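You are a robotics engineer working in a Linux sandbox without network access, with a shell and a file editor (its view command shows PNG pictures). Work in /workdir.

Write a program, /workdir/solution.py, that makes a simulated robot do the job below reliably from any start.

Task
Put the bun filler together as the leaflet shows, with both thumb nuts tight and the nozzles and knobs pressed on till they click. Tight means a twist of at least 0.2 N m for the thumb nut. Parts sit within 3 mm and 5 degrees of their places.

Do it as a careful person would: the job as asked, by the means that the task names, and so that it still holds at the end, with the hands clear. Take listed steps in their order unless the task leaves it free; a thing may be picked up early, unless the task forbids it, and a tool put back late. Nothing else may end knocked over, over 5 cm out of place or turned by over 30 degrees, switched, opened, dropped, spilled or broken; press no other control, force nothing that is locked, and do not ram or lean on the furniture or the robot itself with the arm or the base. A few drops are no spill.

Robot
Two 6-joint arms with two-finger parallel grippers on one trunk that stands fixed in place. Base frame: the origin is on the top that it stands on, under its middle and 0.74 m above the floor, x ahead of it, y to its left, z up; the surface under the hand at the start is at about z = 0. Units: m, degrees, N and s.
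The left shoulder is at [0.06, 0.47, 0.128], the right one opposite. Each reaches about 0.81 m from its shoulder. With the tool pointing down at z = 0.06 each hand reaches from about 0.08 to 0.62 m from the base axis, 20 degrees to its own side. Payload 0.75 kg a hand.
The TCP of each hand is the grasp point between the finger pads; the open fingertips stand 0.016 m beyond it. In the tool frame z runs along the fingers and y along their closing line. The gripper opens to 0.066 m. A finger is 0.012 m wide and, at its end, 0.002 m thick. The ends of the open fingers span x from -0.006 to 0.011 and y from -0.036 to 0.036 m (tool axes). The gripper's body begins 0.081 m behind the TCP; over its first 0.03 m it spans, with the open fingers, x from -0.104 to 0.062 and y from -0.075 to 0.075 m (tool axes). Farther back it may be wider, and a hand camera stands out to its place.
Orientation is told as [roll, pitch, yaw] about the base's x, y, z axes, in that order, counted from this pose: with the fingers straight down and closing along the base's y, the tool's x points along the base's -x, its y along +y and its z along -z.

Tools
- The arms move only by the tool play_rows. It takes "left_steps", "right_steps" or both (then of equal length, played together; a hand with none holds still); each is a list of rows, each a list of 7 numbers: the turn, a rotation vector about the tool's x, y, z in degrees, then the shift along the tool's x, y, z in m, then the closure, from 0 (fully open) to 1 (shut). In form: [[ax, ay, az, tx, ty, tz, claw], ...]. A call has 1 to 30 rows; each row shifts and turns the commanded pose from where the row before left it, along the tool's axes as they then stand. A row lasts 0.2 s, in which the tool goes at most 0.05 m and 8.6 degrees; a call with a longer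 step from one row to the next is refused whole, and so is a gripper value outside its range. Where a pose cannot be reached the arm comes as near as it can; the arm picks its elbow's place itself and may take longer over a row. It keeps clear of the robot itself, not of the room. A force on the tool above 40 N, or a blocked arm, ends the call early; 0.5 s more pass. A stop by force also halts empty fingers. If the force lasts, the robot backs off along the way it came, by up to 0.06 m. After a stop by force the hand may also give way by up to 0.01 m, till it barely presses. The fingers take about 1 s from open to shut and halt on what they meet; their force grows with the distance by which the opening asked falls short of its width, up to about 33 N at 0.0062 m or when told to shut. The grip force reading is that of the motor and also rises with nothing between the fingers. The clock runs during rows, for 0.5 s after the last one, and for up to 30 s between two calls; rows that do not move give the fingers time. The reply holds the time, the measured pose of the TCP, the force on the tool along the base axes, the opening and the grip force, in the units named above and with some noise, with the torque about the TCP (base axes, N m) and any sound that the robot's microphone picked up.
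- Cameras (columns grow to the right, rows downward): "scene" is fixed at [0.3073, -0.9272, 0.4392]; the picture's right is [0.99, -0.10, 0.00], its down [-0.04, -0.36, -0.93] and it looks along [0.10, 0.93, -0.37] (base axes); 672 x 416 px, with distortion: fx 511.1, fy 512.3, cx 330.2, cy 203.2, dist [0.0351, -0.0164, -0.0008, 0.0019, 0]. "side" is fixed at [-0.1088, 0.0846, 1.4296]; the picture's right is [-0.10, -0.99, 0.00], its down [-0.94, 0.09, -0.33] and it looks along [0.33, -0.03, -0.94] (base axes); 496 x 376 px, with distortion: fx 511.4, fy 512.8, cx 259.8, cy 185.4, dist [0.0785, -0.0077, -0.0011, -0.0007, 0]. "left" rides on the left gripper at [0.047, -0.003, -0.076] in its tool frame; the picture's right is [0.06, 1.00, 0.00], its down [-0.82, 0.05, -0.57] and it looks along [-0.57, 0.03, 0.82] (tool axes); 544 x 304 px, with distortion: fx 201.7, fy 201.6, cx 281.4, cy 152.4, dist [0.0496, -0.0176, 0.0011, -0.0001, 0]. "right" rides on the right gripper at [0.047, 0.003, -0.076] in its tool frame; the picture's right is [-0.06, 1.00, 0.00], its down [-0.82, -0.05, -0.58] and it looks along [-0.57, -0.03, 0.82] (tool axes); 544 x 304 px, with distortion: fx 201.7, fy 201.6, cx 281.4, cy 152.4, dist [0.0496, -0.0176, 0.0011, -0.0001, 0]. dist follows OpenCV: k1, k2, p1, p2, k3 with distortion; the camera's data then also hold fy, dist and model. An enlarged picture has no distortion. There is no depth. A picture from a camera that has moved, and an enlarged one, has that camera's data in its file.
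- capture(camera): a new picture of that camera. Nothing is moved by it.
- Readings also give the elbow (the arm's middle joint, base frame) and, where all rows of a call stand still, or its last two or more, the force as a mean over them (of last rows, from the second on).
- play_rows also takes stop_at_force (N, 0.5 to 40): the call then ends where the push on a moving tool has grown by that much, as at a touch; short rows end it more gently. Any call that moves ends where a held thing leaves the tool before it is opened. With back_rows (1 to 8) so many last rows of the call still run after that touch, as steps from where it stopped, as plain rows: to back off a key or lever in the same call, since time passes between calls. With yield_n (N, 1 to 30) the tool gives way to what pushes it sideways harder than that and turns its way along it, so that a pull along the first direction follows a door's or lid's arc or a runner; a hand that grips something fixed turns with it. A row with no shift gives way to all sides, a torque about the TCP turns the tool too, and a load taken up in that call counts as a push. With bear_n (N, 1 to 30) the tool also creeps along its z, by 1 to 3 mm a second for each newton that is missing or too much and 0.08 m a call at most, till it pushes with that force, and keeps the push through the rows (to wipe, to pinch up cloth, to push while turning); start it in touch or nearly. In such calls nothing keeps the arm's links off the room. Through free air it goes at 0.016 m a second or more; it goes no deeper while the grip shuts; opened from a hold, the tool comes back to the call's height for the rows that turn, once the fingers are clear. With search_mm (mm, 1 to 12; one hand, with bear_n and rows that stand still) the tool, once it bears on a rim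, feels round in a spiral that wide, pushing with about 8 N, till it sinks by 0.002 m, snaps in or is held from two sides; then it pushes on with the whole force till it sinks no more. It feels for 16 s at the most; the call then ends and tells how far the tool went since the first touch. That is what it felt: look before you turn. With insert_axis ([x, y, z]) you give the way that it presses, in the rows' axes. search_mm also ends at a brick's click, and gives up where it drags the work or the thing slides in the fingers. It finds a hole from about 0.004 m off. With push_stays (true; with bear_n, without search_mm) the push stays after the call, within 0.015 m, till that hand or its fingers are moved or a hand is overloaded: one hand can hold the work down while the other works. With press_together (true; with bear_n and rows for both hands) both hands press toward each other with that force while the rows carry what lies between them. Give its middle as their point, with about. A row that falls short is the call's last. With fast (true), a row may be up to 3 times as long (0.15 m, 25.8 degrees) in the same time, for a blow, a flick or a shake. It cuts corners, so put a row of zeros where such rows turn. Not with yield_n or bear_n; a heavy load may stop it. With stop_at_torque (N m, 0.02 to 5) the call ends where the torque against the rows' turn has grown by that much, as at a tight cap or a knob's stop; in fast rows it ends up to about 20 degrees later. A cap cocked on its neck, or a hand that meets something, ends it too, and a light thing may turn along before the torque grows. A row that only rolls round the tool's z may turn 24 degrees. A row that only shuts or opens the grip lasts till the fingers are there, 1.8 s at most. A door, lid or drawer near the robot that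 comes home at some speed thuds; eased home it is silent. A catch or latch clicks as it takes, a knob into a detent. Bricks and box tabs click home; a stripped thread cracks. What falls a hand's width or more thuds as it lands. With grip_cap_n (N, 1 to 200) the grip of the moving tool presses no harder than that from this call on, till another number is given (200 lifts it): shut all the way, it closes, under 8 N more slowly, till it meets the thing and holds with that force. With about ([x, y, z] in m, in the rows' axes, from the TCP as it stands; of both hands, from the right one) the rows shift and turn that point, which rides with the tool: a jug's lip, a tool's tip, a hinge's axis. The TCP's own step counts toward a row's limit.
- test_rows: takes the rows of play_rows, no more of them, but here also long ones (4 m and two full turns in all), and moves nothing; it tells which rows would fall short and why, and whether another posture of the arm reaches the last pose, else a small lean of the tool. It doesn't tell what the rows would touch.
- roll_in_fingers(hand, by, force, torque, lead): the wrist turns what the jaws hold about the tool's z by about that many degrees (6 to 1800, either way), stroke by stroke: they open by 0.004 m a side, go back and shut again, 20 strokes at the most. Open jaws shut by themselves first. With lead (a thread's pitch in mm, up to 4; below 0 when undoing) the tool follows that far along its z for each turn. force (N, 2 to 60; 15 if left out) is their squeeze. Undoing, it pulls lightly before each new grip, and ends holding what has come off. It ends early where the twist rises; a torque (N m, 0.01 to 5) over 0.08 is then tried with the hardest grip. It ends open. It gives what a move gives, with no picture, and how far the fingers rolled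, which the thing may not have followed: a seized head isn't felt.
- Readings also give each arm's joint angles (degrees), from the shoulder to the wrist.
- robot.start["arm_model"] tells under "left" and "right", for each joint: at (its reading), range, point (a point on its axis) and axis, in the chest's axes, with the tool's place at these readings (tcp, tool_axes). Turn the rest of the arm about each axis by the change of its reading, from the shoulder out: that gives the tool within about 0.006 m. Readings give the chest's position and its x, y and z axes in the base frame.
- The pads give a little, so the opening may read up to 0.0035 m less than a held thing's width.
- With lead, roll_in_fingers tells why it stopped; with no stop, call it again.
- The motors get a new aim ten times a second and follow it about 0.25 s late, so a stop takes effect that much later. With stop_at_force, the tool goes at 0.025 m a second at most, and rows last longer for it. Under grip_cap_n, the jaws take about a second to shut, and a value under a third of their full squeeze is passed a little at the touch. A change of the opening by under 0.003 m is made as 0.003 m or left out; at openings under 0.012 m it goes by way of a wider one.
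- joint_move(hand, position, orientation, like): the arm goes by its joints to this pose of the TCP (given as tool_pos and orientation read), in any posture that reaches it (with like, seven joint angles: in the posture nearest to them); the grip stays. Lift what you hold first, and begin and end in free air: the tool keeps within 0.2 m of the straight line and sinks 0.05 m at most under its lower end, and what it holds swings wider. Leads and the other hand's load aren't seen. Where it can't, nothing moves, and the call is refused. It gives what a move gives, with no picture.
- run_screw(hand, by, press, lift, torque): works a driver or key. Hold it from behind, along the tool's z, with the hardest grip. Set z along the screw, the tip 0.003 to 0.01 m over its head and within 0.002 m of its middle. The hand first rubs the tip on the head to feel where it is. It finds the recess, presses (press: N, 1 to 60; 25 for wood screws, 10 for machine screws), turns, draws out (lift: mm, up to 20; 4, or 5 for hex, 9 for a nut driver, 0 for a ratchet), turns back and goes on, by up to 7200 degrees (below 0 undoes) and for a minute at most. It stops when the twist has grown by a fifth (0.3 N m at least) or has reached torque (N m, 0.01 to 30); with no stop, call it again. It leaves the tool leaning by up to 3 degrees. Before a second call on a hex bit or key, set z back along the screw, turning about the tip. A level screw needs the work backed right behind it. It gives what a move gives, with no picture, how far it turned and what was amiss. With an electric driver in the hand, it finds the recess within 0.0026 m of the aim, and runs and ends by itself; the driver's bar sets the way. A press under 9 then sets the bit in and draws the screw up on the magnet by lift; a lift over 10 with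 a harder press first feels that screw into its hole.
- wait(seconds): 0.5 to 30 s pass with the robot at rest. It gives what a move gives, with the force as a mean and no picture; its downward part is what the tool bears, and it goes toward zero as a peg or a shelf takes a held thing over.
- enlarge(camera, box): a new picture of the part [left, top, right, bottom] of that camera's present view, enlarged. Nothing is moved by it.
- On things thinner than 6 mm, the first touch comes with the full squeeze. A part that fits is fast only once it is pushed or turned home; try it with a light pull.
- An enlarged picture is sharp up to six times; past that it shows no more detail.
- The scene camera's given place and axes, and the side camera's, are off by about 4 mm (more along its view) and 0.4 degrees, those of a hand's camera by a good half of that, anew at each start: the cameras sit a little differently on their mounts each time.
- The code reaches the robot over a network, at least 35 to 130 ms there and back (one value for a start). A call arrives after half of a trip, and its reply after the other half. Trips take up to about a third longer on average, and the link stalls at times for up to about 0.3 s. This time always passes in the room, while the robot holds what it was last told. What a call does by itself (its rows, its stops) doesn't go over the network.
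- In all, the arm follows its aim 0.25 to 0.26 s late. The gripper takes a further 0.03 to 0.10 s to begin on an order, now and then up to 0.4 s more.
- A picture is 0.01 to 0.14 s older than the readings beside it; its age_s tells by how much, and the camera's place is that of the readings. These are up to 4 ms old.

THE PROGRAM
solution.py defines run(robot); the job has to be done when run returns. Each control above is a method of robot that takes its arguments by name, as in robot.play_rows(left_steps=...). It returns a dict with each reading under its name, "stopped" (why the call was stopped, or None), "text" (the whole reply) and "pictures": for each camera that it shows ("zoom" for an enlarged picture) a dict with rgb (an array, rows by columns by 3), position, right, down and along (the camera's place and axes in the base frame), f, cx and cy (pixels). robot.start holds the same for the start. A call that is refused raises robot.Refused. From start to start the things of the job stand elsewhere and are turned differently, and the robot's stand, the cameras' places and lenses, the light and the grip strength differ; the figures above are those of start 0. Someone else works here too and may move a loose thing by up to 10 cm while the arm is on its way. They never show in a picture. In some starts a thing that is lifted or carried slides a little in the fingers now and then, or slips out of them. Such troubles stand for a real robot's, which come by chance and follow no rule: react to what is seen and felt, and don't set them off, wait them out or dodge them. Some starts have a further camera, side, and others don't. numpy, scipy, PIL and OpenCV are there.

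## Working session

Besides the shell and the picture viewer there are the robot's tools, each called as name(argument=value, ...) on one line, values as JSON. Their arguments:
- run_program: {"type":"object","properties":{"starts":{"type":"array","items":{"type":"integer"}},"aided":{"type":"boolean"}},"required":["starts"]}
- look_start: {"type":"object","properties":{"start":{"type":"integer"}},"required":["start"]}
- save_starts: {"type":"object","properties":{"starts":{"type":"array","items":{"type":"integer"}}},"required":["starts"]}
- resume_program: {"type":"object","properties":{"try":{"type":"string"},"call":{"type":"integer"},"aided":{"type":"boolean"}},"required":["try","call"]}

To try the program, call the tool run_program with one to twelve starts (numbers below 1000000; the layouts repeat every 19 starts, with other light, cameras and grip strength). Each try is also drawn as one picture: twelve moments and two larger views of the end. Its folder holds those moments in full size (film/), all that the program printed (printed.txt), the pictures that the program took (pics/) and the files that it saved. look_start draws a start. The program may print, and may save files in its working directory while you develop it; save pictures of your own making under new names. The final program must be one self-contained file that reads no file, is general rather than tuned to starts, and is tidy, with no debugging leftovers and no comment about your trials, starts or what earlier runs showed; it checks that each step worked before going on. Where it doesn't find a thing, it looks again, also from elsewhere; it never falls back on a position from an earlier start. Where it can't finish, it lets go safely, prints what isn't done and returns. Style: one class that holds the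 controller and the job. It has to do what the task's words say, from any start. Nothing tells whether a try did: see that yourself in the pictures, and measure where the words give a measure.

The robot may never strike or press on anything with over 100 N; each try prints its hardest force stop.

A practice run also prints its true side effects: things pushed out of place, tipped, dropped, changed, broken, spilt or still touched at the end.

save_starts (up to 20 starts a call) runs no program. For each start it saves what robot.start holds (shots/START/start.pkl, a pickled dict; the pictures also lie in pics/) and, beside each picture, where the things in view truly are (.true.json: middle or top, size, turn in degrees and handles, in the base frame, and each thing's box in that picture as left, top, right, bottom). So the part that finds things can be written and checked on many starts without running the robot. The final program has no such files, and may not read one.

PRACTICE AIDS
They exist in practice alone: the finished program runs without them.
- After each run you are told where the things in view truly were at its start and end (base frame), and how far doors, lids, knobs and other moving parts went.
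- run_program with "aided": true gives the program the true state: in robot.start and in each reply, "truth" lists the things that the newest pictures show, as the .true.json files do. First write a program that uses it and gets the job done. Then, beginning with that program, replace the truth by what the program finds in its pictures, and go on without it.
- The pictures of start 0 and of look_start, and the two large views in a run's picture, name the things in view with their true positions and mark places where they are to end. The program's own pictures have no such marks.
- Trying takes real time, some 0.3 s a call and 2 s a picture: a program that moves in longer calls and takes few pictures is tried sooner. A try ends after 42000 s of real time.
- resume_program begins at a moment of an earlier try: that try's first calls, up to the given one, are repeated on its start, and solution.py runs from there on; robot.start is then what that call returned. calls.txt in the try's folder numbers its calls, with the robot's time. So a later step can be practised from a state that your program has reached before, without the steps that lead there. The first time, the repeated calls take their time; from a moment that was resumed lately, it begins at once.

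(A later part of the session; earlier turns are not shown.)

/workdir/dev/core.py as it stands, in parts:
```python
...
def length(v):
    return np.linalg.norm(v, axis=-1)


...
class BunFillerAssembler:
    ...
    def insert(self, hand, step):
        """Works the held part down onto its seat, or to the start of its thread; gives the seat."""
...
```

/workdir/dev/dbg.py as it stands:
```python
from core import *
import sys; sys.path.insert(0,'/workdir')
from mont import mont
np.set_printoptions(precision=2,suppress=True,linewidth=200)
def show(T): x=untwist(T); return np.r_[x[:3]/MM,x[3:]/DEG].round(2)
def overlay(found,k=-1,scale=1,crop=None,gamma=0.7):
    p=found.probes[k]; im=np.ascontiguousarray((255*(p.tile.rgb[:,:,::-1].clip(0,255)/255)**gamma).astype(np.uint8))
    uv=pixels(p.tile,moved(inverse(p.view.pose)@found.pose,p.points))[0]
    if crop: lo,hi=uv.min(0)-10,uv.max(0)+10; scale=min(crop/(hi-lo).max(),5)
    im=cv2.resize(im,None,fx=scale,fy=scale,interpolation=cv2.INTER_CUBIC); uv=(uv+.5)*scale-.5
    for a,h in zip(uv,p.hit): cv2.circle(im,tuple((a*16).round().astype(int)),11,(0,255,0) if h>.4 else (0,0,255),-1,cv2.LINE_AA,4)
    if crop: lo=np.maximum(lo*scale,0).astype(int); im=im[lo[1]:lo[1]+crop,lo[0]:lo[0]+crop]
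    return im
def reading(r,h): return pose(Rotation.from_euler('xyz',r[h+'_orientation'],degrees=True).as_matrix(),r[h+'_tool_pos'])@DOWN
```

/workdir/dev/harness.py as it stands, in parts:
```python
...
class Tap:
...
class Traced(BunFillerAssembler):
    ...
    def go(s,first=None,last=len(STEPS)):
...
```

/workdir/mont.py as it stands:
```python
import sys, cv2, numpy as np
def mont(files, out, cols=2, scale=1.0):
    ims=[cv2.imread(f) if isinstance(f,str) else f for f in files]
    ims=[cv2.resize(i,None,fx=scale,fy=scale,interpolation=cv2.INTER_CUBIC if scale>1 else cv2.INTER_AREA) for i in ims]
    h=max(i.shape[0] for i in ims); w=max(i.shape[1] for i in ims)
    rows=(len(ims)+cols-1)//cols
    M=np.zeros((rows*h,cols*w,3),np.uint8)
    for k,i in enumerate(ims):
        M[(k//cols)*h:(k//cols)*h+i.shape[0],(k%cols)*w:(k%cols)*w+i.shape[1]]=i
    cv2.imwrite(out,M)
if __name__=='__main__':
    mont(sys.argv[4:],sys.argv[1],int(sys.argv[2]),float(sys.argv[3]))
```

View /tmp/m.png

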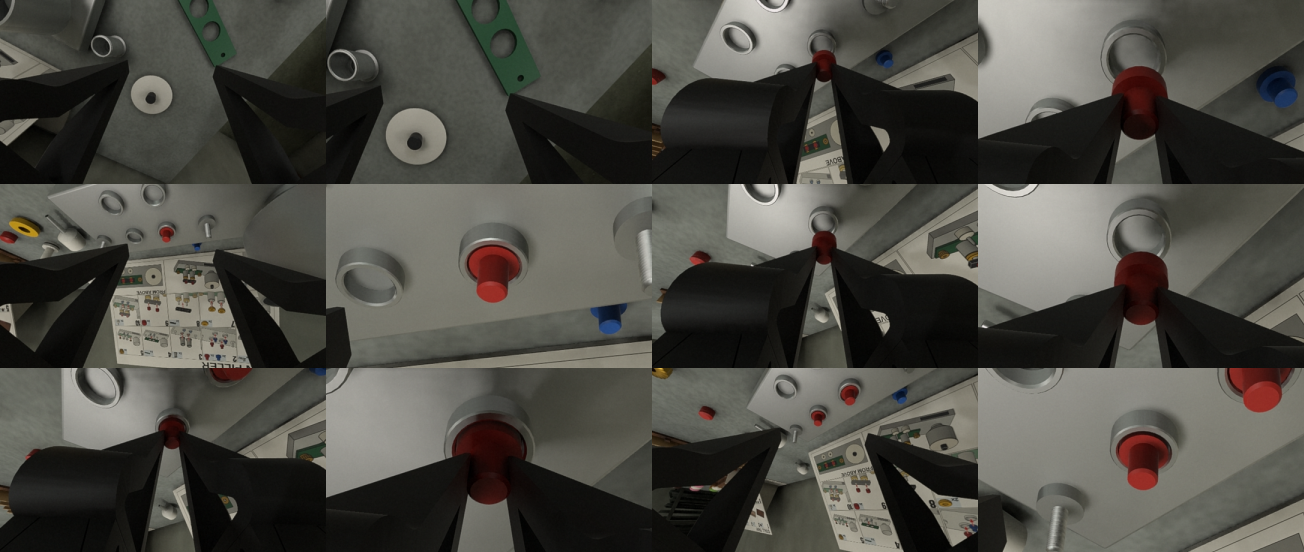

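run_program(starts=[951,952,954,957,963,965,966,1145,1146,1150,1152,1158], aided=false)

```text
start 951: the program ran to its end; ended at 1730 s after 1256 calls; force stops 0; side effects: none; picture: runs/070_start951/film.png
truly, at the start (base frame, m): filler base middle [0.348, 0.02, 0.076], turned -90.0 degrees; inlet valve middle [0.078, 0.018, 0.011], turned 62.0 degrees; outlet valve middle [0.233, -0.157, 0.011], turned -95.0 degrees; pump barrel middle [0.468, 0.396, 0.035], turned -179.0 degrees; piston middle [0.447, -0.284, 0.044], turned -8.0 degrees; rod guide middle [0.098, -0.147, 0.008], turned -172.0 degrees; inlet valve middle [0.332, -0.217, 0.011], turned -8.0 degrees; outlet valve middle [0.459, -0.119, 0.011], turned 118.0 degrees; pump barrel middle [0.312, 0.318, 0.035], turned -24.0 degrees; piston middle [0.449, 0.033, 0.044], turned -173.0 degrees; rod guide middle [0.059, -0.079, 0.008], turned -20.0 degrees; clamp plate middle [0.211, 0.349, 0.005], turned 92.0 degrees; push bar middle [0.395, 0.283, 0.007], turned -76.0 degrees; hopper lid middle [0.589, 0.316, 0.018], turned -136.0 degrees; thumb nut middle [0.341, -0.307, 0.011], turned -43.0 degrees; nozzle middle [0.164, -0.216, 0.018], turned 174.0 degrees
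truly, at the end (base frame, m): filler base middle [0.347, 0.02, 0.076], turned -90.0 degrees; inlet valve middle [0.365, -0.068, 0.047], turned 93.0 degrees; outlet valve middle [0.309, -0.014, 0.047], turned -124.0 degrees; pump barrel middle [0.364, -0.068, 0.071], turned 120.0 degrees; piston middle [0.364, -0.013, 0.108], turned 23.0 degrees; rod guide middle [0.364, -0.014, 0.108], turned 172.0 degrees; inlet valve middle [0.365, -0.013, 0.047], turned 7.0 degrees; outlet valve middle [0.309, -0.067, 0.047], turned 134.0 degrees; pump barrel middle [0.364, -0.013, 0.071], turned -52.0 degrees; piston middle [0.364, -0.068, 0.108], turned -179.0 degrees; rod guide middle [0.364, -0.068, 0.108], turned -69.0 degrees; clamp plate middle [0.364, -0.041, 0.048], turned 90.0 degrees; push bar middle [0.363, -0.041, 0.135], turned -90.0 degrees; hopper lid middle [0.352, 0.132, 0.161], turned -166.0 degrees; thumb nut middle [0.365, -0.125, 0.063], turned -9.0 degrees; nozzle middle [0.309, -0.013, 0.07], turned -130.0 degrees
The bun filler is put together.

start 952: the program ran to its end; ended at 1595 s after 1183 calls; force stops 0; side effects: none; picture: runs/070_start952/film.png
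truly, at the start (base frame, m): filler base middle [0.444, -0.091, 0.076], turned 84.0 degrees; inlet valve middle [0.361, 0.19, 0.011], turned -115.0 degrees; outlet valve middle [0.227, -0.109, 0.011], turned -44.0 degrees; pump barrel middle [0.322, -0.034, 0.035], turned 90.0 degrees; piston middle [0.378, -0.299, 0.044], turned -159.0 degrees; rod guide middle [0.153, -0.201, 0.008], turned 134.0 degrees; inlet valve middle [0.316, -0.152, 0.011], turned -35.0 degrees; outlet valve middle [0.433, -0.369, 0.011], turned -27.0 degrees; pump barrel middle [0.14, 0.161, 0.035], turned 97.0 degrees; piston middle [0.267, -0.182, 0.044], turned 15.0 degrees; rod guide middle [0.552, -0.323, 0.008], turned 123.0 degrees; clamp plate middle [0.225, 0.343, 0.005], turned -46.0 degrees; push bar middle [0.436, 0.22, 0.007], turned 98.0 degrees; hopper lid middle [0.558, 0.269, 0.018], turned -29.0 degrees; thumb nut middle [0.285, -0.393, 0.011], turned -58.0 degrees; nozzle middle [0.122, -0.311, 0.018], turned -147.0 degrees
truly, at the end (base frame, m): filler base middle [0.444, -0.091, 0.076], turned 84.0 degrees; inlet valve middle [0.436, -0.002, 0.047], turned -120.0 degrees; outlet valve middle [0.486, -0.062, 0.048], turned -79.0 degrees; pump barrel middle [0.429, -0.056, 0.071], turned 85.0 degrees; piston middle [0.429, -0.056, 0.108], turned -136.0 degrees; rod guide middle [0.429, -0.056, 0.108], turned 113.0 degrees; inlet valve middle [0.431, -0.055, 0.047], turned -100.0 degrees; pump barrel middle [0.435, -0.002, 0.071], turned 122.0 degrees; piston middle [0.435, -0.002, 0.108], turned -20.0 degrees; rod guide middle [0.434, -0.003, 0.108], turned 177.0 degrees; clamp plate middle [0.433, -0.028, 0.048], turned -96.0 degrees; push bar middle [0.431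, -0.03, 0.135], turned 84.0 degrees; hopper lid middle [0.426, -0.201, 0.161], turned -124.0 degrees; thumb nut middle [0.424, -0.114, 0.063], turned -165.0 degrees; nozzle middle [0.491, -0.007, 0.071], turned 73.0 degrees; thumb nut middle [0.442, 0.055, 0.063], turned 89.0 degrees
The bun filler is put together.

start 954: the program ran to its end; ended at 1729 s after 1278 calls; force stops 0; side effects: none; picture: runs/070_start954/film.png
truly, at the start (base frame, m): filler base middle [0.398, 0.17, 0.076], turned -90.0 degrees; inlet valve middle [0.138, 0.036, 0.011], turned -80.0 degrees; outlet valve middle [0.252, -0.135, 0.011], turned -113.0 degrees; pump barrel middle [0.27, 0.474, 0.035], turned 40.0 degrees; piston middle [0.472, -0.088, 0.044], turned 6.0 degrees; rod guide middle [0.539, -0.238, 0.008], turned -56.0 degrees; inlet valve middle [0.339, -0.119, 0.011], turned -47.0 degrees; outlet valve middle [0.429, -0.118, 0.011], turned 177.0 degrees; pump barrel middle [0.288, 0.351, 0.035], turned 100.0 degrees; piston middle [0.261, 0.12, 0.044], turned 55.0 degrees; rod guide middle [0.268, 0.235, 0.008], turned -153.0 degrees; clamp plate middle [0.135, 0.221, 0.005], turned 50.0 degrees; push bar middle [0.503, 0.449, 0.007], turned 110.0 degrees; hopper lid middle [0.636, 0.505, 0.018], turned -36.0 degrees; thumb nut middle [0.344, -0.21, 0.011], turned -94.0 degrees; nozzle middle [0.19, -0.046, 0.018], turned 134.0 degrees
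truly, at the end (base frame, m): filler base middle [0.396, 0.17, 0.076], turned -90.0 degrees; inlet valve middle [0.413, 0.137, 0.047], turned -96.0 degrees; outlet valve middle [0.357, 0.137, 0.049], turned -68.0 degrees; pump barrel middle [0.412, 0.137, 0.071], turned -3.0 degrees; piston middle [0.412, 0.084, 0.108], turned 52.0 degrees; rod guide middle [0.412, 0.084, 0.108], turned -14.0 degrees; inlet valve middle [0.413, 0.083, 0.047], turned -18.0 degrees; outlet valve middle [0.356, 0.084, 0.047], turned -124.0 degrees; pump barrel middle [0.412, 0.084, 0.071], turned -4.0 degrees; piston middle [0.412, 0.138, 0.108], turned 74.0 degrees; rod guide middle [0.412, 0.138, 0.108], turned -153.0 degrees; clamp plate middle [0.413, 0.111, 0.048], turned 90.0 degrees; push bar middle [0.412, 0.11, 0.135], turned 91.0 degrees; hopper lid middle [0.401, 0.281, 0.161], turned -67.0 degrees; thumb nut middle [0.412, 0.025, 0.063], turned -89.0 degrees; nozzle middle [0.355, 0.084, 0.071], turned 11.0 degrees
Setback: the left hand cannot turn freely
The bun filler is put together.

start 957: the program ran to its end; ended at 1569 s after 1136 calls; force stops 0; side effects: none; picture: runs/070_start957/film.png
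truly, at the start (base frame, m): filler base middle [0.366, -0.009, 0.076], turned -87.0 degrees; inlet valve middle [0.485, 0.109, 0.011], turned 51.0 degrees; outlet valve middle [0.494, 0.154, 0.011], turned 61.0 degrees; pump barrel middle [0.164, 0.005, 0.035], turned -72.0 degrees; piston middle [0.256, -0.175, 0.044], turned -114.0 degrees; rod guide middle [0.477, -0.404, 0.008], turned -159.0 degrees; inlet valve middle [0.327, -0.221, 0.011], turned 8.0 degrees; outlet valve middle [0.155, 0.123, 0.011], turned 133.0 degrees; pump barrel middle [0.452, 0.427, 0.035], turned 97.0 degrees; piston middle [0.211, -0.233, 0.044], turned -167.0 degrees; rod guide middle [0.304, -0.363, 0.008], turned -134.0 degrees; clamp plate middle [0.217, 0.28, 0.005], turned 22.0 degrees; push bar middle [0.39, 0.257, 0.007], turned 146.0 degrees; hopper lid middle [0.548, 0.313, 0.018], turned -38.0 degrees; thumb nut middle [0.124, -0.258, 0.011], turned -112.0 degrees; nozzle middle [0.138, -0.161, 0.018], turned 142.0 degrees
truly, at the end (base frame, m): filler base middle [0.366, -0.009, 0.076], turned -87.0 degrees; inlet valve middle [0.388, -0.095, 0.047], turned -21.0 degrees; outlet valve middle [0.332, -0.098, 0.048], turned -11.0 degrees; pump barrel middle [0.385, -0.042, 0.071], turned -145.0 degrees; piston middle [0.387, -0.096, 0.108], turned -126.0 degrees; rod guide middle [0.385, -0.042, 0.108], turned -110.0 degrees; inlet valve middle [0.385, -0.041, 0.047], turned 26.0 degrees; outlet valve middle [0.329, -0.044, 0.047], turned 152.0 degrees; pump barrel middle [0.387, -0.096, 0.071], turned 11.0 degrees; piston middle [0.385, -0.042, 0.108], turned -179.0 degrees; rod guide middle [0.387, -0.096, 0.108], turned -116.0 degrees; clamp plate middle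 [0.387, -0.069, 0.048], turned -87.0 degrees; push bar middle [0.387, -0.07, 0.135], turned 93.0 degrees; hopper lid middle [0.365, 0.103, 0.161], turned -50.0 degrees; thumb nut middle [0.382, 0.017, 0.063], turned -112.0 degrees; nozzle middle [0.331, -0.098, 0.07], turned 22.0 degrees
The bun filler is put together.

start 963: the program ran to its end; ended at 1755 s after 1258 calls; force stops 0; side effects: none; picture: runs/070_start963/film.png
truly, at the start (base frame, m): filler base middle [0.397, -0.03, 0.076], turned -90.0 degrees; inlet valve middle [0.196, -0.104, 0.011], turned -8.0 degrees; outlet valve middle [0.51, 0.083, 0.011], turned -29.0 degrees; pump barrel middle [0.284, 0.148, 0.035], turned 13.0 degrees; piston middle [0.259, -0.422, 0.044], turned -91.0 degrees; rod guide middle [0.375, -0.239, 0.008], turned -113.0 degrees; inlet valve middle [0.505, -0.023, 0.011], turned 68.0 degrees; outlet valve middle [0.286, 0.055, 0.011], turned -4.0 degrees; pump barrel middle [0.339, 0.405, 0.035], turned 24.0 degrees; piston middle [0.445, -0.33, 0.044], turned 29.0 degrees; rod guide middle [0.196, -0.233, 0.008], turned -50.0 degrees; clamp plate middle [0.193, 0.262, 0.005], turned -154.0 degrees; push bar middle [0.432, 0.389, 0.007], turned 83.0 degrees; hopper lid middle [0.566, 0.262, 0.018], turned 34.0 degrees; thumb nut middle [0.22, -0.166, 0.011], turned -115.0 degrees; nozzle middle [0.276, -0.085, 0.018], turned 152.0 degrees
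truly, at the end (base frame, m): filler base middle [0.397, -0.03, 0.076], turned -90.0 degrees; inlet valve middle [0.415, -0.063, 0.047], turned -38.0 degrees; pump barrel middle [0.415, -0.117, 0.071], turned -1.0 degrees; piston middle [0.415, -0.117, 0.108], turned -59.0 degrees; rod guide middle [0.414, -0.064, 0.108], turned -100.0 degrees; inlet valve middle [0.415, -0.118, 0.048], turned 67.0 degrees; outlet valve middle [0.358, -0.064, 0.05], turned 8.0 degrees; pump barrel middle [0.415, -0.063, 0.071], turned -66.0 degrees; piston middle [0.414, -0.063, 0.108], turned -15.0 degrees; rod guide middle [0.414, -0.117, 0.108], turned -62.0 degrees; clamp plate middle [0.414, -0.091, 0.048], turned 90.0 degrees; push bar middle [0.414, -0.091, 0.135], turned 90.0 degrees; hopper lid middle [0.402, 0.082, 0.161], turned 18.0 degrees; thumb nut middle [0.415, -0.005, 0.063], turned -93.0 degrees; nozzle middle [0.359, -0.063, 0.07], turned 59.0 degrees; thumb nut middle [0.415, -0.175, 0.063], turned 146.0 degrees
Setback: the outlet valve is not where it was
Setback: the piston is not where it was
The bun filler is put together.

start 965: the program ran to its end; ended at 1557 s after 1153 calls; force stops 0; side effects: none; picture: runs/070_start965/film.png
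truly, at the start (base frame, m): filler base middle [0.397, -0.03, 0.076], turned -90.0 degrees; inlet valve middle [0.213, -0.082, 0.011], turned -26.0 degrees; outlet valve middle [0.256, -0.064, 0.011], turned 71.0 degrees; pump barrel middle [0.256, 0.113, 0.035], turned -77.0 degrees; piston middle [0.244, -0.181, 0.044], turned 4.0 degrees; rod guide middle [0.521, -0.413, 0.008], turned -122.0 degrees; inlet valve middle [0.325, -0.354, 0.011], turned -81.0 degrees; outlet valve middle [0.258, 0.01, 0.011], turned 113.0 degrees; pump barrel middle [0.494, 0.199, 0.035], turned -130.0 degrees; piston middle [0.28, -0.243, 0.044], turned 5.0 degrees; rod guide middle [0.137, -0.088, 0.008], turned 172.0 degrees; clamp plate middle [0.307, 0.347, 0.005], turned 21.0 degrees; push bar middle [0.346, 0.202, 0.007], turned 169.0 degrees; hopper lid middle [0.518, 0.35, 0.018], turned -103.0 degrees; thumb nut middle [0.278, -0.123, 0.011], turned 0.0 degrees; nozzle middle [0.263, -0.406, 0.018], turned 82.0 degrees
truly, at the end (base frame, m): filler base middle [0.397, -0.03, 0.076], turned -90.0 degrees; inlet valve middle [0.415, -0.063, 0.047], turned -56.0 degrees; outlet valve middle [0.359, -0.063, 0.047], turned 56.0 degrees; pump barrel middle [0.415, -0.064, 0.071], turned -107.0 degrees; piston middle [0.415, -0.117, 0.108], turned -12.0 degrees; rod guide middle [0.414, -0.117, 0.108], turned -78.0 degrees; inlet valve middle [0.415, -0.118, 0.047], turned -66.0 degrees; outlet valve middle [0.36, -0.117, 0.047], turned 83.0 degrees; pump barrel middle [0.414, -0.117, 0.071], turned -165.0 degrees; piston middle [0.415, -0.064, 0.108], turned 9.0 degrees; rod guide middle [0.414, -0.064, 0.108], turned 158.0 degrees; clamp plate middle [0.415, -0.091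, 0.048], turned -90.0 degrees; push bar middle [0.415, -0.091, 0.135], turned 91.0 degrees; hopper lid middle [0.402, 0.081, 0.161], turned -133.0 degrees; thumb nut middle [0.415, -0.175, 0.063], turned 37.0 degrees; nozzle middle [0.359, -0.117, 0.07], turned -150.0 degrees
Setback: the nozzle is not where it was
The bun filler is put together.

start 966: the program ran to its end; ended at 1679 s after 1268 calls; force stops 0; side effects: none; picture: runs/070_start966/film.png
truly, at the start (base frame, m): filler base middle [0.397, -0.03, 0.076], turned -90.0 degrees; inlet valve middle [0.302, -0.035, 0.011], turned 45.0 degrees; outlet valve middle [0.171, -0.299, 0.011], turned -130.0 degrees; pump barrel middle [0.238, 0.057, 0.035], turned 120.0 degrees; piston middle [0.276, -0.115, 0.044], turned 5.0 degrees; rod guide middle [0.244, -0.036, 0.008], turned -44.0 degrees; inlet valve middle [0.139, -0.199, 0.011], turned -5.0 degrees; outlet valve middle [0.473, -0.238, 0.011], turned 22.0 degrees; pump barrel middle [0.101, 0.169, 0.035], turned 51.0 degrees; piston middle [0.366, -0.373, 0.044], turned -2.0 degrees; rod guide middle [0.292, -0.409, 0.008], turned 34.0 degrees; clamp plate middle [0.298, 0.352, 0.005], turned 83.0 degrees; push bar middle [0.496, 0.023, 0.007], turned 95.0 degrees; hopper lid middle [0.511, 0.283, 0.018], turned 119.0 degrees; thumb nut middle [0.22, -0.319, 0.011], turned 12.0 degrees; nozzle middle [0.493, -0.44, 0.018], turned -9.0 degrees
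truly, at the end (base frame, m): filler base middle [0.397, -0.03, 0.076], turned -90.0 degrees; inlet valve middle [0.416, -0.117, 0.047], turned 90.0 degrees; outlet valve middle [0.359, -0.117, 0.047], turned -145.0 degrees; pump barrel middle [0.414, -0.064, 0.071], turned 89.0 degrees; piston middle [0.414, -0.064, 0.108], turned -11.0 degrees; rod guide middle [0.414, -0.117, 0.108], turned -60.0 degrees; inlet valve middle [0.415, -0.063, 0.047], turned -35.0 degrees; outlet valve middle [0.359, -0.063, 0.047], turned 36.0 degrees; pump barrel middle [0.414, -0.118, 0.071], turned 8.0 degrees; piston middle [0.414, -0.118, 0.108], turned 31.0 degrees; rod guide middle [0.414, -0.064, 0.108], turned 78.0 degrees; clamp plate middle [0.415, -0.091, 0.048], turned 91.0 degrees; push bar middle [0.414, -0.091, 0.135], turned 91.0 degrees; hopper lid middle [0.401, 0.081, 0.161], turned 88.0 degrees; thumb nut middle [0.415, -0.175, 0.063], turned 34.0 degrees; nozzle middle [0.358, -0.063, 0.07], turned -144.0 degrees
Setback: the barrel is not where it was
The bun filler is put together.

start 1145: the program ran to its end; ended at 1593 s after 1154 calls; force stops 0; side effects: none; picture: runs/070_start1145/film.png
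truly, at the start (base frame, m): filler base middle [0.38, -0.033, 0.076], turned -94.0 degrees; inlet valve middle [0.154, 0.005, 0.011], turned -145.0 degrees; outlet valve middle [0.378, 0.269, 0.011], turned 176.0 degrees; pump barrel middle [0.268, 0.364, 0.035], turned -159.0 degrees; piston middle [0.48, -0.294, 0.044], turned 78.0 degrees; rod guide middle [0.497, -0.156, 0.008], turned 106.0 degrees; inlet valve middle [0.186, 0.052, 0.011], turned 104.0 degrees; outlet valve middle [0.256, 0.091, 0.011], turned 81.0 degrees; pump barrel middle [0.354, 0.196, 0.035], turned -122.0 degrees; piston middle [0.402, -0.389, 0.044], turned 156.0 degrees; rod guide middle [0.495, -0.418, 0.008], turned 90.0 degrees; clamp plate middle [0.142, 0.208, 0.005], turned -124.0 degrees; push bar middle [0.412, 0.349, 0.007], turned 78.0 degrees; hopper lid middle [0.617, 0.266, 0.018], turned 71.0 degrees; thumb nut middle [0.304, -0.37, 0.011], turned -21.0 degrees; nozzle middle [0.251, -0.194, 0.018], turned 25.0 degrees
truly, at the end (base frame, m): filler base middle [0.38, -0.033, 0.076], turned -94.0 degrees; inlet valve middle [0.396, -0.067, 0.047], turned 166.0 degrees; outlet valve middle [0.337, -0.117, 0.047], turned 113.0 degrees; pump barrel middle [0.391, -0.121, 0.071], turned 167.0 degrees; piston middle [0.391, -0.121, 0.108], turned 103.0 degrees; rod guide middle [0.395, -0.067, 0.108], turned 132.0 degrees; inlet valve middle [0.392, -0.121, 0.047], turned 25.0 degrees; outlet valve middle [0.339, -0.064, 0.047], turned 78.0 degrees; pump barrel middle [0.395, -0.067, 0.071], turned -124.0 degrees; piston middle [0.395, -0.067, 0.108], turned -161.0 degrees; rod guide middle [0.392, -0.121, 0.108], turned 132.0 degrees; clamp plate middle [0.394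, -0.094, 0.048], turned -94.0 degrees; push bar middle [0.394, -0.094, 0.135], turned 87.0 degrees; hopper lid middle [0.391, 0.078, 0.161], turned 37.0 degrees; thumb nut middle [0.388, -0.179, 0.063], turned 25.0 degrees; nozzle middle [0.339, -0.063, 0.07], turned -21.0 degrees
The bun filler is put together.

start 1146: the program ran to its end; ended at 1817 s after 1316 calls; force stops 0; side effects: none; picture: runs/070_start1146/film.png
truly, at the start (base frame, m): filler base middle [0.408, 0.063, 0.076], turned -88.0 degrees; inlet valve middle [0.308, 0.159, 0.011], turned -166.0 degrees; outlet valve middle [0.25, 0.097, 0.011], turned -103.0 degrees; pump barrel middle [0.691, 0.32, 0.035], turned 154.0 degrees; piston middle [0.457, -0.249, 0.044], turned 101.0 degrees; rod guide middle [0.3, -0.029, 0.008], turned -100.0 degrees; inlet valve middle [0.234, 0.179, 0.011], turned -164.0 degrees; outlet valve middle [0.504, 0.077, 0.011], turned 103.0 degrees; pump barrel middle [0.421, 0.28, 0.035], turned -68.0 degrees; piston middle [0.105, -0.104, 0.044], turned -47.0 degrees; rod guide middle [0.4, -0.232, 0.008], turned 102.0 degrees; clamp plate middle [0.27, 0.414, 0.005], turned 67.0 degrees; push bar middle [0.528, 0.296, 0.007], turned -172.0 degrees; hopper lid middle [0.477, 0.406, 0.018], turned -153.0 degrees; thumb nut middle [0.254, -0.143, 0.011], turned -67.0 degrees; nozzle middle [0.584, -0.258, 0.018], turned 155.0 degrees
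truly, at the end (base frame, m): filler base middle [0.408, 0.063, 0.076], turned -88.0 degrees; inlet valve middle [0.429, -0.023, 0.047], turned -179.0 degrees; outlet valve middle [0.372, 0.028, 0.048], turned -101.0 degrees; pump barrel middle [0.429, -0.023, 0.071], turned 98.0 degrees; piston middle [0.429, -0.023, 0.108], turned 122.0 degrees; rod guide middle [0.426, 0.031, 0.108], turned -82.0 degrees; inlet valve middle [0.427, 0.031, 0.047], turned -146.0 degrees; outlet valve middle [0.373, -0.025, 0.047], turned 120.0 degrees; pump barrel middle [0.426, 0.031, 0.071], turned -52.0 degrees; piston middle [0.426, 0.031, 0.108], turned 59.0 degrees; rod guide middle [0.429, -0.024, 0.108], turned 122.0 degrees; clamp plate middle [0.428, 0.005, 0.048], turned -87.0 degrees; push bar middle [0.427, 0.003, 0.135], turned 93.0 degrees; hopper lid middle [0.408, 0.175, 0.161], turned 180.0 degrees; thumb nut middle [0.431, -0.081, 0.063], turned -77.0 degrees; nozzle middle [0.373, -0.025, 0.07], turned 13.0 degrees
Setback: the push bar has shifted too far in the fingers
The bun filler is put together.

start 1150: the program ran to its end; ended at 1805 s after 1345 calls; force stops 0; side effects: none; picture: runs/070_start1150/film.png
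truly, at the start (base frame, m): filler base middle [0.411, 0.035, 0.076], turned -91.0 degrees; inlet valve middle [0.398, 0.427, 0.011], turned -73.0 degrees; outlet valve middle [0.241, -0.051, 0.011], turned -150.0 degrees; pump barrel middle [0.354, 0.274, 0.035], turned -34.0 degrees; piston middle [0.254, -0.163, 0.044], turned -89.0 degrees; rod guide middle [0.364, -0.236, 0.008], turned -61.0 degrees; inlet valve middle [0.276, -0.219, 0.011], turned 147.0 degrees; outlet valve middle [0.221, 0.214, 0.011], turned 153.0 degrees; pump barrel middle [0.501, 0.299, 0.035], turned -175.0 degrees; piston middle [0.207, -0.242, 0.044], turned 44.0 degrees; rod guide middle [0.29, 0.043, 0.008], turned -83.0 degrees; clamp plate middle [0.245, 0.368, 0.005], turned 71.0 degrees; push bar middle [0.442, 0.318, 0.007], turned -91.0 degrees; hopper lid middle [0.633, 0.384, 0.018], turned 144.0 degrees; thumb nut middle [0.282, 0.188, 0.011], turned 45.0 degrees; nozzle middle [0.591, -0.212, 0.018], turned 21.0 degrees
truly, at the end (base frame, m): filler base middle [0.411, 0.035, 0.076], turned -91.0 degrees; inlet valve middle [0.428, 0.002, 0.047], turned -120.0 degrees; outlet valve middle [0.37, -0.051, 0.047], turned -120.0 degrees; pump barrel middle [0.426, -0.053, 0.071], turned 103.0 degrees; piston middle [0.426, -0.053, 0.108], turned -104.0 degrees; rod guide middle [0.425, -0.053, 0.108], turned -47.0 degrees; inlet valve middle [0.426, -0.053, 0.047], turned 146.0 degrees; outlet valve middle [0.371, 0.003, 0.047], turned 152.0 degrees; pump barrel middle [0.427, 0.001, 0.071], turned 149.0 degrees; piston middle [0.427, 0.001, 0.108], turned 45.0 degrees; rod guide middle [0.426, 0.001, 0.108], turned -68.0 degrees; clamp plate middle [0.427, -0.026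, 0.048], turned 89.0 degrees; push bar middle [0.426, -0.026, 0.135], turned -91.0 degrees; hopper lid middle [0.419, 0.146, 0.161], turned 112.0 degrees; thumb nut middle [0.425, -0.11, 0.063], turned 7.0 degrees; nozzle middle [0.37, -0.051, 0.07], turned 18.0 degrees
Setback: the barrel is not where it was
Setback: the barrel is not between the fingers
Setback: the barrel is not where it was
Setback: the clamp plate is not between the fingers
The bun filler is put together.

start 1152: the program ran to its end; ended at 1784 s after 1427 calls; force stops 0; side effects: none; picture: runs/070_start1152/film.png
truly, at the start (base frame, m): filler base middle [0.437, 0.015, 0.076], turned -90.0 degrees; inlet valve middle [0.277, 0.172, 0.011], turned -1.0 degrees; outlet valve middle [0.257, -0.146, 0.011], turned 178.0 degrees; pump barrel middle [0.407, 0.257, 0.035], turned 13.0 degrees; piston middle [0.574, -0.354, 0.044], turned 24.0 degrees; rod guide middle [0.079, -0.09, 0.008], turned -19.0 degrees; inlet valve middle [0.199, 0.201, 0.011], turned 51.0 degrees; outlet valve middle [0.26, 0.046, 0.011], turned -124.0 degrees; pump barrel middle [0.397, 0.4, 0.035], turned -60.0 degrees; piston middle [0.248, -0.374, 0.044], turned 115.0 degrees; rod guide middle [0.487, -0.249, 0.008], turned 170.0 degrees; clamp plate middle [0.172, 0.305, 0.005], turned 179.0 degrees; push bar middle [0.13, 0.004, 0.007], turned -16.0 degrees; hopper lid middle [0.513, 0.318, 0.018], turned 89.0 degrees; thumb nut middle [0.409, -0.455, 0.011], turned 42.0 degrees; nozzle middle [0.499, -0.342, 0.018], turned -91.0 degrees
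truly, at the end (base frame, m): filler base middle [0.437, 0.015, 0.076], turned -90.0 degrees; inlet valve middle [0.454, -0.072, 0.047], turned -16.0 degrees; outlet valve middle [0.398, -0.017, 0.047], turned 178.0 degrees; pump barrel middle [0.454, -0.072, 0.071], turned -16.0 degrees; piston middle [0.453, -0.018, 0.108], turned 54.0 degrees; rod guide middle [0.453, -0.072, 0.108], turned -33.0 degrees; inlet valve middle [0.454, -0.018, 0.047], turned 65.0 degrees; outlet valve middle [0.398, -0.071, 0.047], turned -154.0 degrees; pump barrel middle [0.453, -0.018, 0.071], turned -90.0 degrees; piston middle [0.454, -0.072, 0.108], turned 99.0 degrees; rod guide middle [0.453, -0.019, 0.108], turned -130.0 degrees; clamp plate middle [0.453, -0.045, 0.048], turned 89.0 degrees; push bar middle [0.453, -0.046, 0.135], turned -90.0 degrees; hopper lid middle [0.442, 0.127, 0.161], turned 59.0 degrees; thumb nut middle [0.455, 0.04, 0.063], turned 94.0 degrees; nozzle middle [0.397, -0.018, 0.071], turned -165.0 degrees
Setback: the barrel is not where it was
The bun filler is put together.

start 1158: the program ran to its end; ended at 1567 s after 1163 calls; force stops 0; side effects: none; picture: runs/070_start1158/film.png
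truly, at the start (base frame, m): filler base middle [0.392, -0.021, 0.076], turned -89.0 degrees; inlet valve middle [0.101, -0.012, 0.011], turned 78.0 degrees; outlet valve middle [0.292, 0.041, 0.011], turned 119.0 degrees; pump barrel middle [0.248, -0.02, 0.035], turned -179.0 degrees; piston middle [0.186, -0.328, 0.044], turned -178.0 degrees; rod guide middle [0.132, -0.291, 0.008], turned -9.0 degrees; inlet valve middle [0.145, -0.062, 0.011], turned -94.0 degrees; outlet valve middle [0.289, 0.156, 0.011], turned 4.0 degrees; pump barrel middle [0.342, 0.307, 0.035], turned -101.0 degrees; piston middle [0.427, -0.258, 0.044], turned -48.0 degrees; rod guide middle [0.205, -0.251, 0.008], turned 23.0 degrees; clamp plate middle [0.141, 0.117, 0.005], turned -17.0 degrees; push bar middle [0.461, 0.235, 0.007], turned 17.0 degrees; hopper lid middle [0.634, 0.25, 0.018], turned -87.0 degrees; thumb nut middle [0.282, -0.135, 0.011], turned -162.0 degrees; nozzle middle [0.529, -0.398, 0.018], turned -73.0 degrees
truly, at the end (base frame, m): filler base middle [0.392, -0.021, 0.076], turned -89.0 degrees; inlet valve middle [0.41, -0.108, 0.047], turned -6.0 degrees; outlet valve middle [0.353, -0.055, 0.048], turned 103.0 degrees; pump barrel middle [0.41, -0.054, 0.071], turned 151.0 degrees; piston middle [0.409, -0.108, 0.108], turned -133.0 degrees; rod guide middle [0.409, -0.109, 0.108], turned -41.0 degrees; inlet valve middle [0.41, -0.054, 0.047], turned -154.0 degrees; outlet valve middle [0.354, -0.108, 0.047], turned -102.0 degrees; pump barrel middle [0.41, -0.108, 0.071], turned -134.0 degrees; piston middle [0.41, -0.054, 0.108], turned -33.0 degrees; rod guide middle [0.41, -0.054, 0.108], turned 22.0 degrees; clamp plate middle [0.411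, -0.082, 0.048], turned -89.0 degrees; push bar middle [0.409, -0.081, 0.135], turned -91.0 degrees; hopper lid middle [0.395, 0.091, 0.161], turned -118.0 degrees; thumb nut middle [0.411, -0.166, 0.063], turned -156.0 degrees; nozzle middle [0.354, -0.109, 0.07], turned -38.0 degrees
The bun filler is put together.
```

```bash
cd /workdir && awk '$4!="play_rows" && $1>100 && $1<420' runs/070_start963/calls.txt | awk '{printf "%s:%s ", $1,$2}'; echo; ls runs/070_start963/pics | grep png | sort -n | sed -n 75,160p | tr '\n' ' '; sed -n 120,200p dev/harness.py; sed -n 787,868p solution.py
```

```text
101:201.7 102:205.7 106:212.6 107:219.3 108:219.9 112:227.1 113:234.5 114:235.1 115:235.9 116:236.6 117:237.4 118:237.8 122:245.2 123:252.0 127:258.2 130:262.3 131:263.0 135:290.2 137:292.1 141:296.3 143:300.3 144:300.4 163:325.1 164:325.2 167:329.9 169:331.8 173:336.0 175:339.1 176:339.2 199:369.7 200:369.8 203:379.0 210:390.9 211:391.3 215:406.5 217:408.4 221:412.6 223:416.6 224:416.6 238:435.7 239:435.8 243:447.8 245:449.7 249:454.1 251:460.2 258:475.3 261:478.2 266:483.4 268:487.1 269:487.2 282:505.7 283:505.8 287:512.7 289:514.6 293:519.5 295:526.0 302:540.3 304:542.2 309:547.7 311:551.6 312:551.7 323:565.6 324:565.7 327:570.6 329:572.5 337:581.1 339:586.4 340:586.5 351:601.8 352:601.9 356:609.5 358:611.4 362:616.0 364:622.8 371:636.9 374:639.8 378:644.4 380:649.0 381:649.1 397:670.5 398:670.6 401:680.1 403:682.0 408:687.0 410:691.0 411:691.1 418:699.7 419:699.8 
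133_zoom.png 138_zoom.png 139_zoom.png 140_zoom.png 141_zoom.png 142_zoom.png 143_zoom.png 144_zoom.png 149_zoom.png 150_zoom.png 155_zoom.png 158_zoom.png 159_zoom.png 164_zoom.png 166_zoom.png 170_zoom.png 173_zoom.png 174_zoom.png 194_zoom.png 195_zoom.png 198_zoom.png 200_zoom.png 205_zoom.png 207_zoom.png 208_zoom.png 232_zoom.png 233_zoom.png 237_zoom.png 244_zoom.png 245_zoom.png 250_zoom.png 252_zoom.png 256_zoom.png 258_zoom.png 259_zoom.png 274_zoom.png 275_zoom.png 280_zoom.png 282_zoom.png 286_zoom.png 288_zoom.png 296_zoom.png 299_zoom.png 304_zoom.png 306_zoom.png 307_zoom.png 321_zoom.png 322_zoom.png 326_zoom.png 328_zoom.png 332_zoom.png 335_zoom.png 342_zoom.png 344_zoom.png 349_zoom.png 351_zoom.png 352_zoom.png 364_zoom.png 365_zoom.png 368_zoom.png 370_zoom.png 378_zoom.png 381_zoom.png 382_zoom.png 393_zoom.png 394_zoom.png 398_zoom.png 400_zoom.png 404_zoom.png 407_zoom.png 414_zoom.png 417_zoom.png 421_zoom.png 423_zoom.png 424_zoom.png 441_zoom.png 442_zoom.png 445_zoom.png 447_zoom.png 452_zoom.png 454_zoom.png 455_zoom.png 463_zoom.png 464_zoom.png 467_zoom.png 469_zoom.png             return f"truth {b['name']} {((np.array(b['centre'])-T[:3,3])/MM).round()} tilt {b.get('tilt')}" if length(np.array(b['centre'])-T[:3,3])<.03 else ''
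        except Exception as e: return repr(e)+str(s.robot.truth)[:200]
    def rolling_grasp(s,*a):
        t=time.process_time(); h,T,st=r=super().rolling_grasp(*a); s._home=T
        s.log('STROKES',h+'%.0f'%(2*st/DEG),'tilt%.0f,%.0f/e%.0f'%(T[2,0]/DEG,T[2,1]/DEG,joints_for(h,T)[2]/DEG),'%.0fs'%(time.process_time()-t)); return r
    def wrist_torque(s,hand):
        t=super().wrist_torque(hand); q=s.joints(hand)[5]
        if s.opening(hand)<.031: s._w=t,q,(((s.tool(hand)-s._home)@lift(.012))[:3,3]/MM).round(1)
        else:
            s._k+=1
            if s._k%6==1 or t-s._w[0]>.1: s.log('   turn',s._k,s._w[2],'twist',float(t-s._w[0]),'windup',float((q-s._w[1])/DEG))
        return t
    def tighten(s,*a):
        s._k=0; ok=super().tighten(*a); s.log('SCREWED',ok,s._k); return ok
    def pick_up(s,m):
        s.log('PICK',m.thing.kind.name,m.hand,(m.thing.pose[:3,3]/MM).round(),'cost',float(m.cost),'slant',float(m.take[2,1]/DEG),'lean',float(np.arctan2(-m.take[2,0],-m.take[2,2])/DEG)); super().pick_up(m)
    def set_aside(s,h):
        super().set_aside(h); s.log('ASIDE',(s.arms[h].move.put[:3,3]/MM).round())
    def search(s,*a,**k):
        super().search(*a,**k); s.log('MISSING',[k.name for k in s.missing()])
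    def review(s):
        s.log('PRINT review'); super().review(); s.log('PRINT reviewed')
    def carry_out(s,step):
        i=[x is step for x in STEPS].index(True); s.log('STEP',i,step.kind.name); s._seat=s.base@step.seat; super().carry_out(step); checkpoint(s,i)
    def go(s,first=None,last=len(STEPS)):
        s.trace()
        try:
            if first is None:
                if not s.persist(s.get_bearings): return
                s.log('base',show(s.base),'leaflet',None if s.leaflet is None else show(s.leaflet)); checkpoint(s,'bearings')
            if first in (None,'search'):
                if not s.persist(s.search): return
                for t in s.things: s.log('  thing',t.kind.name,(middle_of(t.kind,t.pose)/MM).round(),t.pose[:3,2].round(2),s.truth(t.pose@lift(t.kind.height/2)))
                s.log('leaflet',show(s.leaflet)); checkpoint(s,'search'); first='room'
            if first=='room':
                s.persist(s.make_room); checkpoint(s,'room'); first=0
            nxt=lambda:[any(x is y for y in s.open_steps()) for x in STEPS]+[True]
            for _ in range(38):
                i=nxt().index(True)
                if i>=last and not s.jolted: s.log('DONE',last); break
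                if not s.persist(s.advance): s.log('FAILED',i); print('FAILED',i); break
            s.persist(s.park)
        except Exception: s.log(traceback.format_exc()); print(traceback.format_exc())
        checkpoint(s,'end')
def again(robot,run,name,first,last=len(STEPS),cls=Traced):
    import glob
    restore(cls,Tap(robot),glob.glob(f'/workdir/runs/{run}*/ck_{name}.pkl')[0]).go(first,last)
SNAP=('locate','measure_hold','measure_seat','measure_filler','placement')
    def play(self, hand, commands, rest=1):
        """Sends the tool through these commanded poses.  True if it went all the way."""
        arm, rows = self.arms[hand], []
        for target in commands:
            step = untwist(inverse(arm.command) @ target)
            most = (23 if length(step[:5]) < 1e-6 else 8.4) * DEG
            for pieces in range(int(max(length(step[:3]) / 0.048, length(step[3:]) / most)) + 1, 0, -1):
                step = untwist(inverse(arm.command) @ target) / pieces
                turn, way = (step[3:] / DEG).round(2), step[:3].round(4)
                rows.append([*turn, *way, arm.claw])
                arm.command = arm.command @ twist(np.r_[way, turn * DEG])
        rows = np.array(rows + [[0] * 6 + [arm.claw]] * rest, float).tolist()
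        for first in range(0, len(rows), 30):
            self.reply = self.robot.play_rows(**{hand + "_steps": rows[first:first + 30]})
            for sound in re.findall("snap|click|pop", str(self.reply.get("heard"))):
                self.clicked, self.jolted = sound != "pop", self.jolted or sound == "pop"
            if self.reply["stopped"] or "out of reach" in self.reply["text"]:
                arm.command = self.read_pose(hand) if self.reply["stopped"] else self.likely_command(hand)
                arm.direction, arm.drift = np.zeros(6), np.zeros(2)
                self.jolted |= "force on the tool" in (self.reply["stopped"] or "")
                if arm.held:
                    self.check_hold(hand)
                return False
        return True

    def follow(self, hand, postures, push=0, rest=1):
        """Goes through true joint angles, leading each joint by what friction holds back.

        With a push (N), the joints are also led by what they give when the tool bears down so hard,
        and the tool is led outward, as it would else slide toward the shoulder when the part yields.
        """
        arm, before, commands = self.arms[hand], self.joints(hand), []
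        for q in postures:
            arm.direction = np.clip(arm.direction + (q - before) / (0.1 * DEG), -1, 1)
            give = joint_give(hand, q, self.tip(hand))
            if push:
                arm.direction = np.where(np.abs(give) > 0.03 * DEG, np.sign(give), arm.direction)
            command = q - arm.offset - arm.droop - joint_lag(hand, q, arm.direction) + push * give
            command = tool_at(hand, np.clip(command, JOINT_LOW - 3 * DEG, JOINT_HIGH + 3 * DEG))
            outward = 0.2 * MM * push * unit((command[:3, 3] - SHOULDER[hand])[:2])
            commands.append(shift(*outward - arm.drift, 0) @ command)
            before = q
        return self.play(hand, commands, rest)

    def drive(self, hand, path, speed=1.0, free=True):
        """Follows a path of joint angles smoothly; in free air it learns from where it ends."""
        arm = self.arms[hand]
        path = np.vstack([self.joints(hand), path])
        tools = tool_at(hand, path)
        steps = untwist(inverse(tools[:-1]) @ tools[1:])
        cost = np.maximum(length(steps[:, :3]) / 0.04, length(steps[:, 3:]) / (7.5 * DEG)) / speed
        clock = np.r_[0, np.cumsum(cost + 1e-9)]
        count = int(clock[-1] + 1.2 * min(np.sqrt(clock[-1]), 2) + 0.8) or 1
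        pace = np.minimum(np.minimum(np.arange(count) + 1, (count - np.arange(count)) * 0.6), 2)
        times = np.cumsum(pace) / pace.sum() * clock[-1]
        arm.drift = arm.drift * np.exp(-length(steps[:, :3]).sum() / 0.3)
        arrived = self.follow(hand, np.transpose([np.interp(times, clock, joint) for joint in path.T]))
        if free and self.reply["stopped"]:
            self.back_off(hand, tools[0])
            raise RuntimeError(f"the {hand} arm has met something on its way")
        if free and arrived:
            self.learn(hand, tools[-1])
        return arrived

    def back_off(self, hand, origin):
        """Moves a stopped tool a little, to where it has most room, and rather toward where it came from."""
        tools = spin(Z, np.arange(8) * np.pi / 4) @ shift(0.015, 0, 0)
        tools = pose(place=tools[:, :3, 3]) @ self.tool(hand)
        q = joints_for(hand, tools)
        merit = self.clearance(hand, q, self.carried_points(hand)) - 0.2 * length((tools - origin)[:, :3, 3])
        self.glide(hand, tools[np.argmax(merit - (joint_room(q) < 0))], 0.2, free=False)

    def learn(self, hand, target):
        """Corrects the arm's aim by how it has missed that pose."""
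        arm, miss = self.arms[hand], self.miss(hand, target).clip(-6 * MM, 6 * MM)
        lever = max(length((target[:3, 3] - SHOULDER[hand])[:2]), 0.35)
        turn = untwist(self.tool(hand) @ inverse(target))[3:].clip(-2 * DEG, 2 * DEG) * (0.15, 0.15, 0.4)
        arm.drift = np.clip(arm.drift + 0.6 * miss[:2], -10 * MM, 10 * MM)
        arm.droop[1] = np.clip(arm.droop[1] - 0.6 * miss[Z] / lever, -1.2 * DEG, 1.2 * DEG)
        arm.command = pose(Rotation.from_rotvec(turn).as_matrix() @ arm.command[:3, :3], arm.command[:3, 3])

    @staticmethod
```

```bash
cd /workdir && cat dev/traced_solution.py | tail -20; cat > dev/truth_stub.py <<'E'
def run(robot):
    seen = set()
    for camera in ("scene", "right", "left"):
        truth = robot.capture(camera=camera).get("truth") or []
        truth = truth["things"] if isinstance(truth, dict) else truth
        for t in truth:
            line = f'{t["name"]} {t["centre"]} tilt {t.get("tilt")} {t.get("foot_top_z")}'
            if line not in seen and ("valve" in line or "base" in line):
                seen.add(line); print(line)
E
cp dev/truth_stub.py solution.py; d=runs/070_start963/pics; python mont.py /tmp/m.png 4 0.6 $d/{258,259,274,275,306,307,321,322}_zoom.png; sed -n 222,240p runs/070_start963/calls.txt | tr '\n' ';';  sed -n 268,284p runs/070_start963/calls.txt | tr '\n' ';'
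```

```text
import sys; sys.path.insert(0,'/workdir/dev')
from harness import *
def run(robot): Traced(Tap(robot)).go()
222 416.5 s play_rows;223 416.6 s enlarge;224 416.6 s enlarge;225 418.5 s play_rows;226 419.9 s play_rows;227 421.1 s play_rows;228 424.3 s play_rows;229 425.3 s play_rows;230 426.3 s play_rows;231 427.3 s play_rows;232 428.3 s play_rows;233 429.5 s play_rows;234 430.7 s play_rows;235 432.3 s play_rows;236 434.2 s play_rows;237 435.6 s play_rows;238 435.7 s enlarge;239 435.8 s enlarge;240 441.2 s play_rows;268 487.1 s enlarge;269 487.2 s enlarge;270 489.1 s play_rows;271 490.5 s play_rows;272 493.7 s play_rows;273 494.7 s play_rows;274 495.7 s play_rows;275 496.7 s play_rows;276 497.7 s play_rows;277 498.9 s play_rows;278 500.1 s play_rows;279 501.7 s play_rows;280 504.3 s play_rows;281 505.6 s play_rows;282 505.7 s enlarge;283 505.8 s enlarge;284 507.8 s play_rows;
```

resume_program(try="070_start963", call=283, aided=true)

```text
start 963: the program ran to its end; ended at 506 s after 3 calls; force stops 0; side effects: none; picture: runs/071_start963/film.png
truly, at the start (base frame, m): filler base middle [0.397, -0.03, 0.076], turned -90.0 degrees; inlet valve middle [0.196, -0.104, 0.011], turned -8.0 degrees; outlet valve middle [0.51, 0.083, 0.011], turned -29.0 degrees; pump barrel middle [0.284, 0.148, 0.035], turned 13.0 degrees; piston middle [0.259, -0.422, 0.044], turned -91.0 degrees; rod guide middle [0.375, -0.239, 0.008], turned -113.0 degrees; inlet valve middle [0.505, -0.023, 0.011], turned 68.0 degrees; outlet valve middle [0.286, 0.055, 0.011], turned -4.0 degrees; pump barrel middle [0.339, 0.405, 0.035], turned 24.0 degrees; piston middle [0.445, -0.33, 0.044], turned 29.0 degrees; rod guide middle [0.196, -0.233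, 0.008], turned -50.0 degrees; clamp plate middle [0.193, 0.262, 0.005], turned -154.0 degrees; push bar middle [0.432, 0.389, 0.007], turned 83.0 degrees; hopper lid middle [0.566, 0.262, 0.018], turned 34.0 degrees; thumb nut middle [0.22, -0.166, 0.011], turned -115.0 degrees; nozzle middle [0.276, -0.085, 0.018], turned 152.0 degrees
truly, at the end (base frame, m): filler base middle [0.397, -0.03, 0.076], turned -90.0 degrees; inlet valve middle [0.415, -0.063, 0.047], turned -38.0 degrees; outlet valve middle [0.359, -0.118, 0.047], turned -103.0 degrees; pump barrel middle [0.284, 0.148, 0.035], turned 13.0 degrees; piston middle [0.259, -0.422, 0.044], turned -91.0 degrees; rod guide middle [0.375, -0.239, 0.008], turned -113.0 degrees; inlet valve middle [0.415, -0.118, 0.048], turned 67.0 degrees; outlet valve middle [0.358, -0.064, 0.05], turned 8.0 degrees; pump barrel middle [0.339, 0.405, 0.035], turned 24.0 degrees; piston middle [0.445, -0.33, 0.044], turned 29.0 degrees; rod guide middle [0.196, -0.233, 0.008], turned -50.0 degrees; clamp plate middle [0.193, 0.262, 0.005], turned -154.0 degrees; push bar middle [0.432, 0.389, 0.007], turned 83.0 degrees; hopper lid middle [0.566, 0.262, 0.018], turned 34.0 degrees; thumb nut middle [0.22, -0.166, 0.011], turned -115.0 degrees; nozzle middle [0.276, -0.085, 0.018], turned 152.0 degrees
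filler base [0.397, -0.03, 0.076] tilt 0 [0.0, 0.151]
inlet valve [0.415, -0.063, 0.047] tilt 2 [0.036, 0.059]
outlet valve [0.359, -0.118, 0.047] tilt 2 [0.036, 0.059]
inlet valve [0.415, -0.118, 0.048] tilt 2 [0.036, 0.059]
outlet valve [0.358, -0.064, 0.05] tilt 0 [0.039, 0.061]
```

View /tmp/m.png

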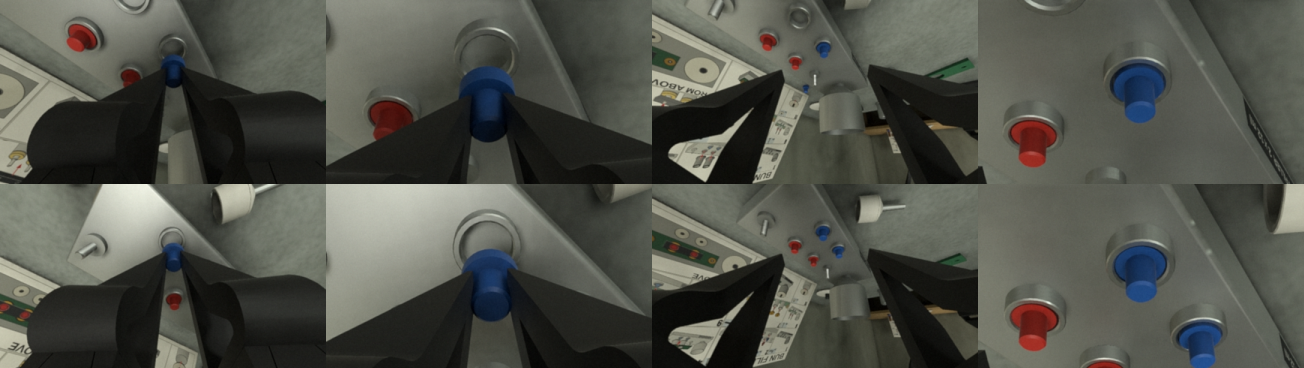

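```bash
cd /workdir && cat > solution.py <<'E'
import sys; sys.path.insert(0,'/workdir/dev')
from harness import *
class T2(Traced):
    def truth(s,T):
        tr=s.robot.truth
        if not tr: return ''
        if isinstance(tr,dict): tr=tr['things']
        b=min(tr,key=lambda t:length(np.array(t['centre'])-T[:3,3]))
        return f"truth {b['name']} {b['centre']} {b['foot_top_z']} tilt {b.get('tilt')}"
def run(robot): T2(Tap(robot)).go(None,4)
E
cmp dev/core.py dev/final_068.py && echo same
```

```text
same
```

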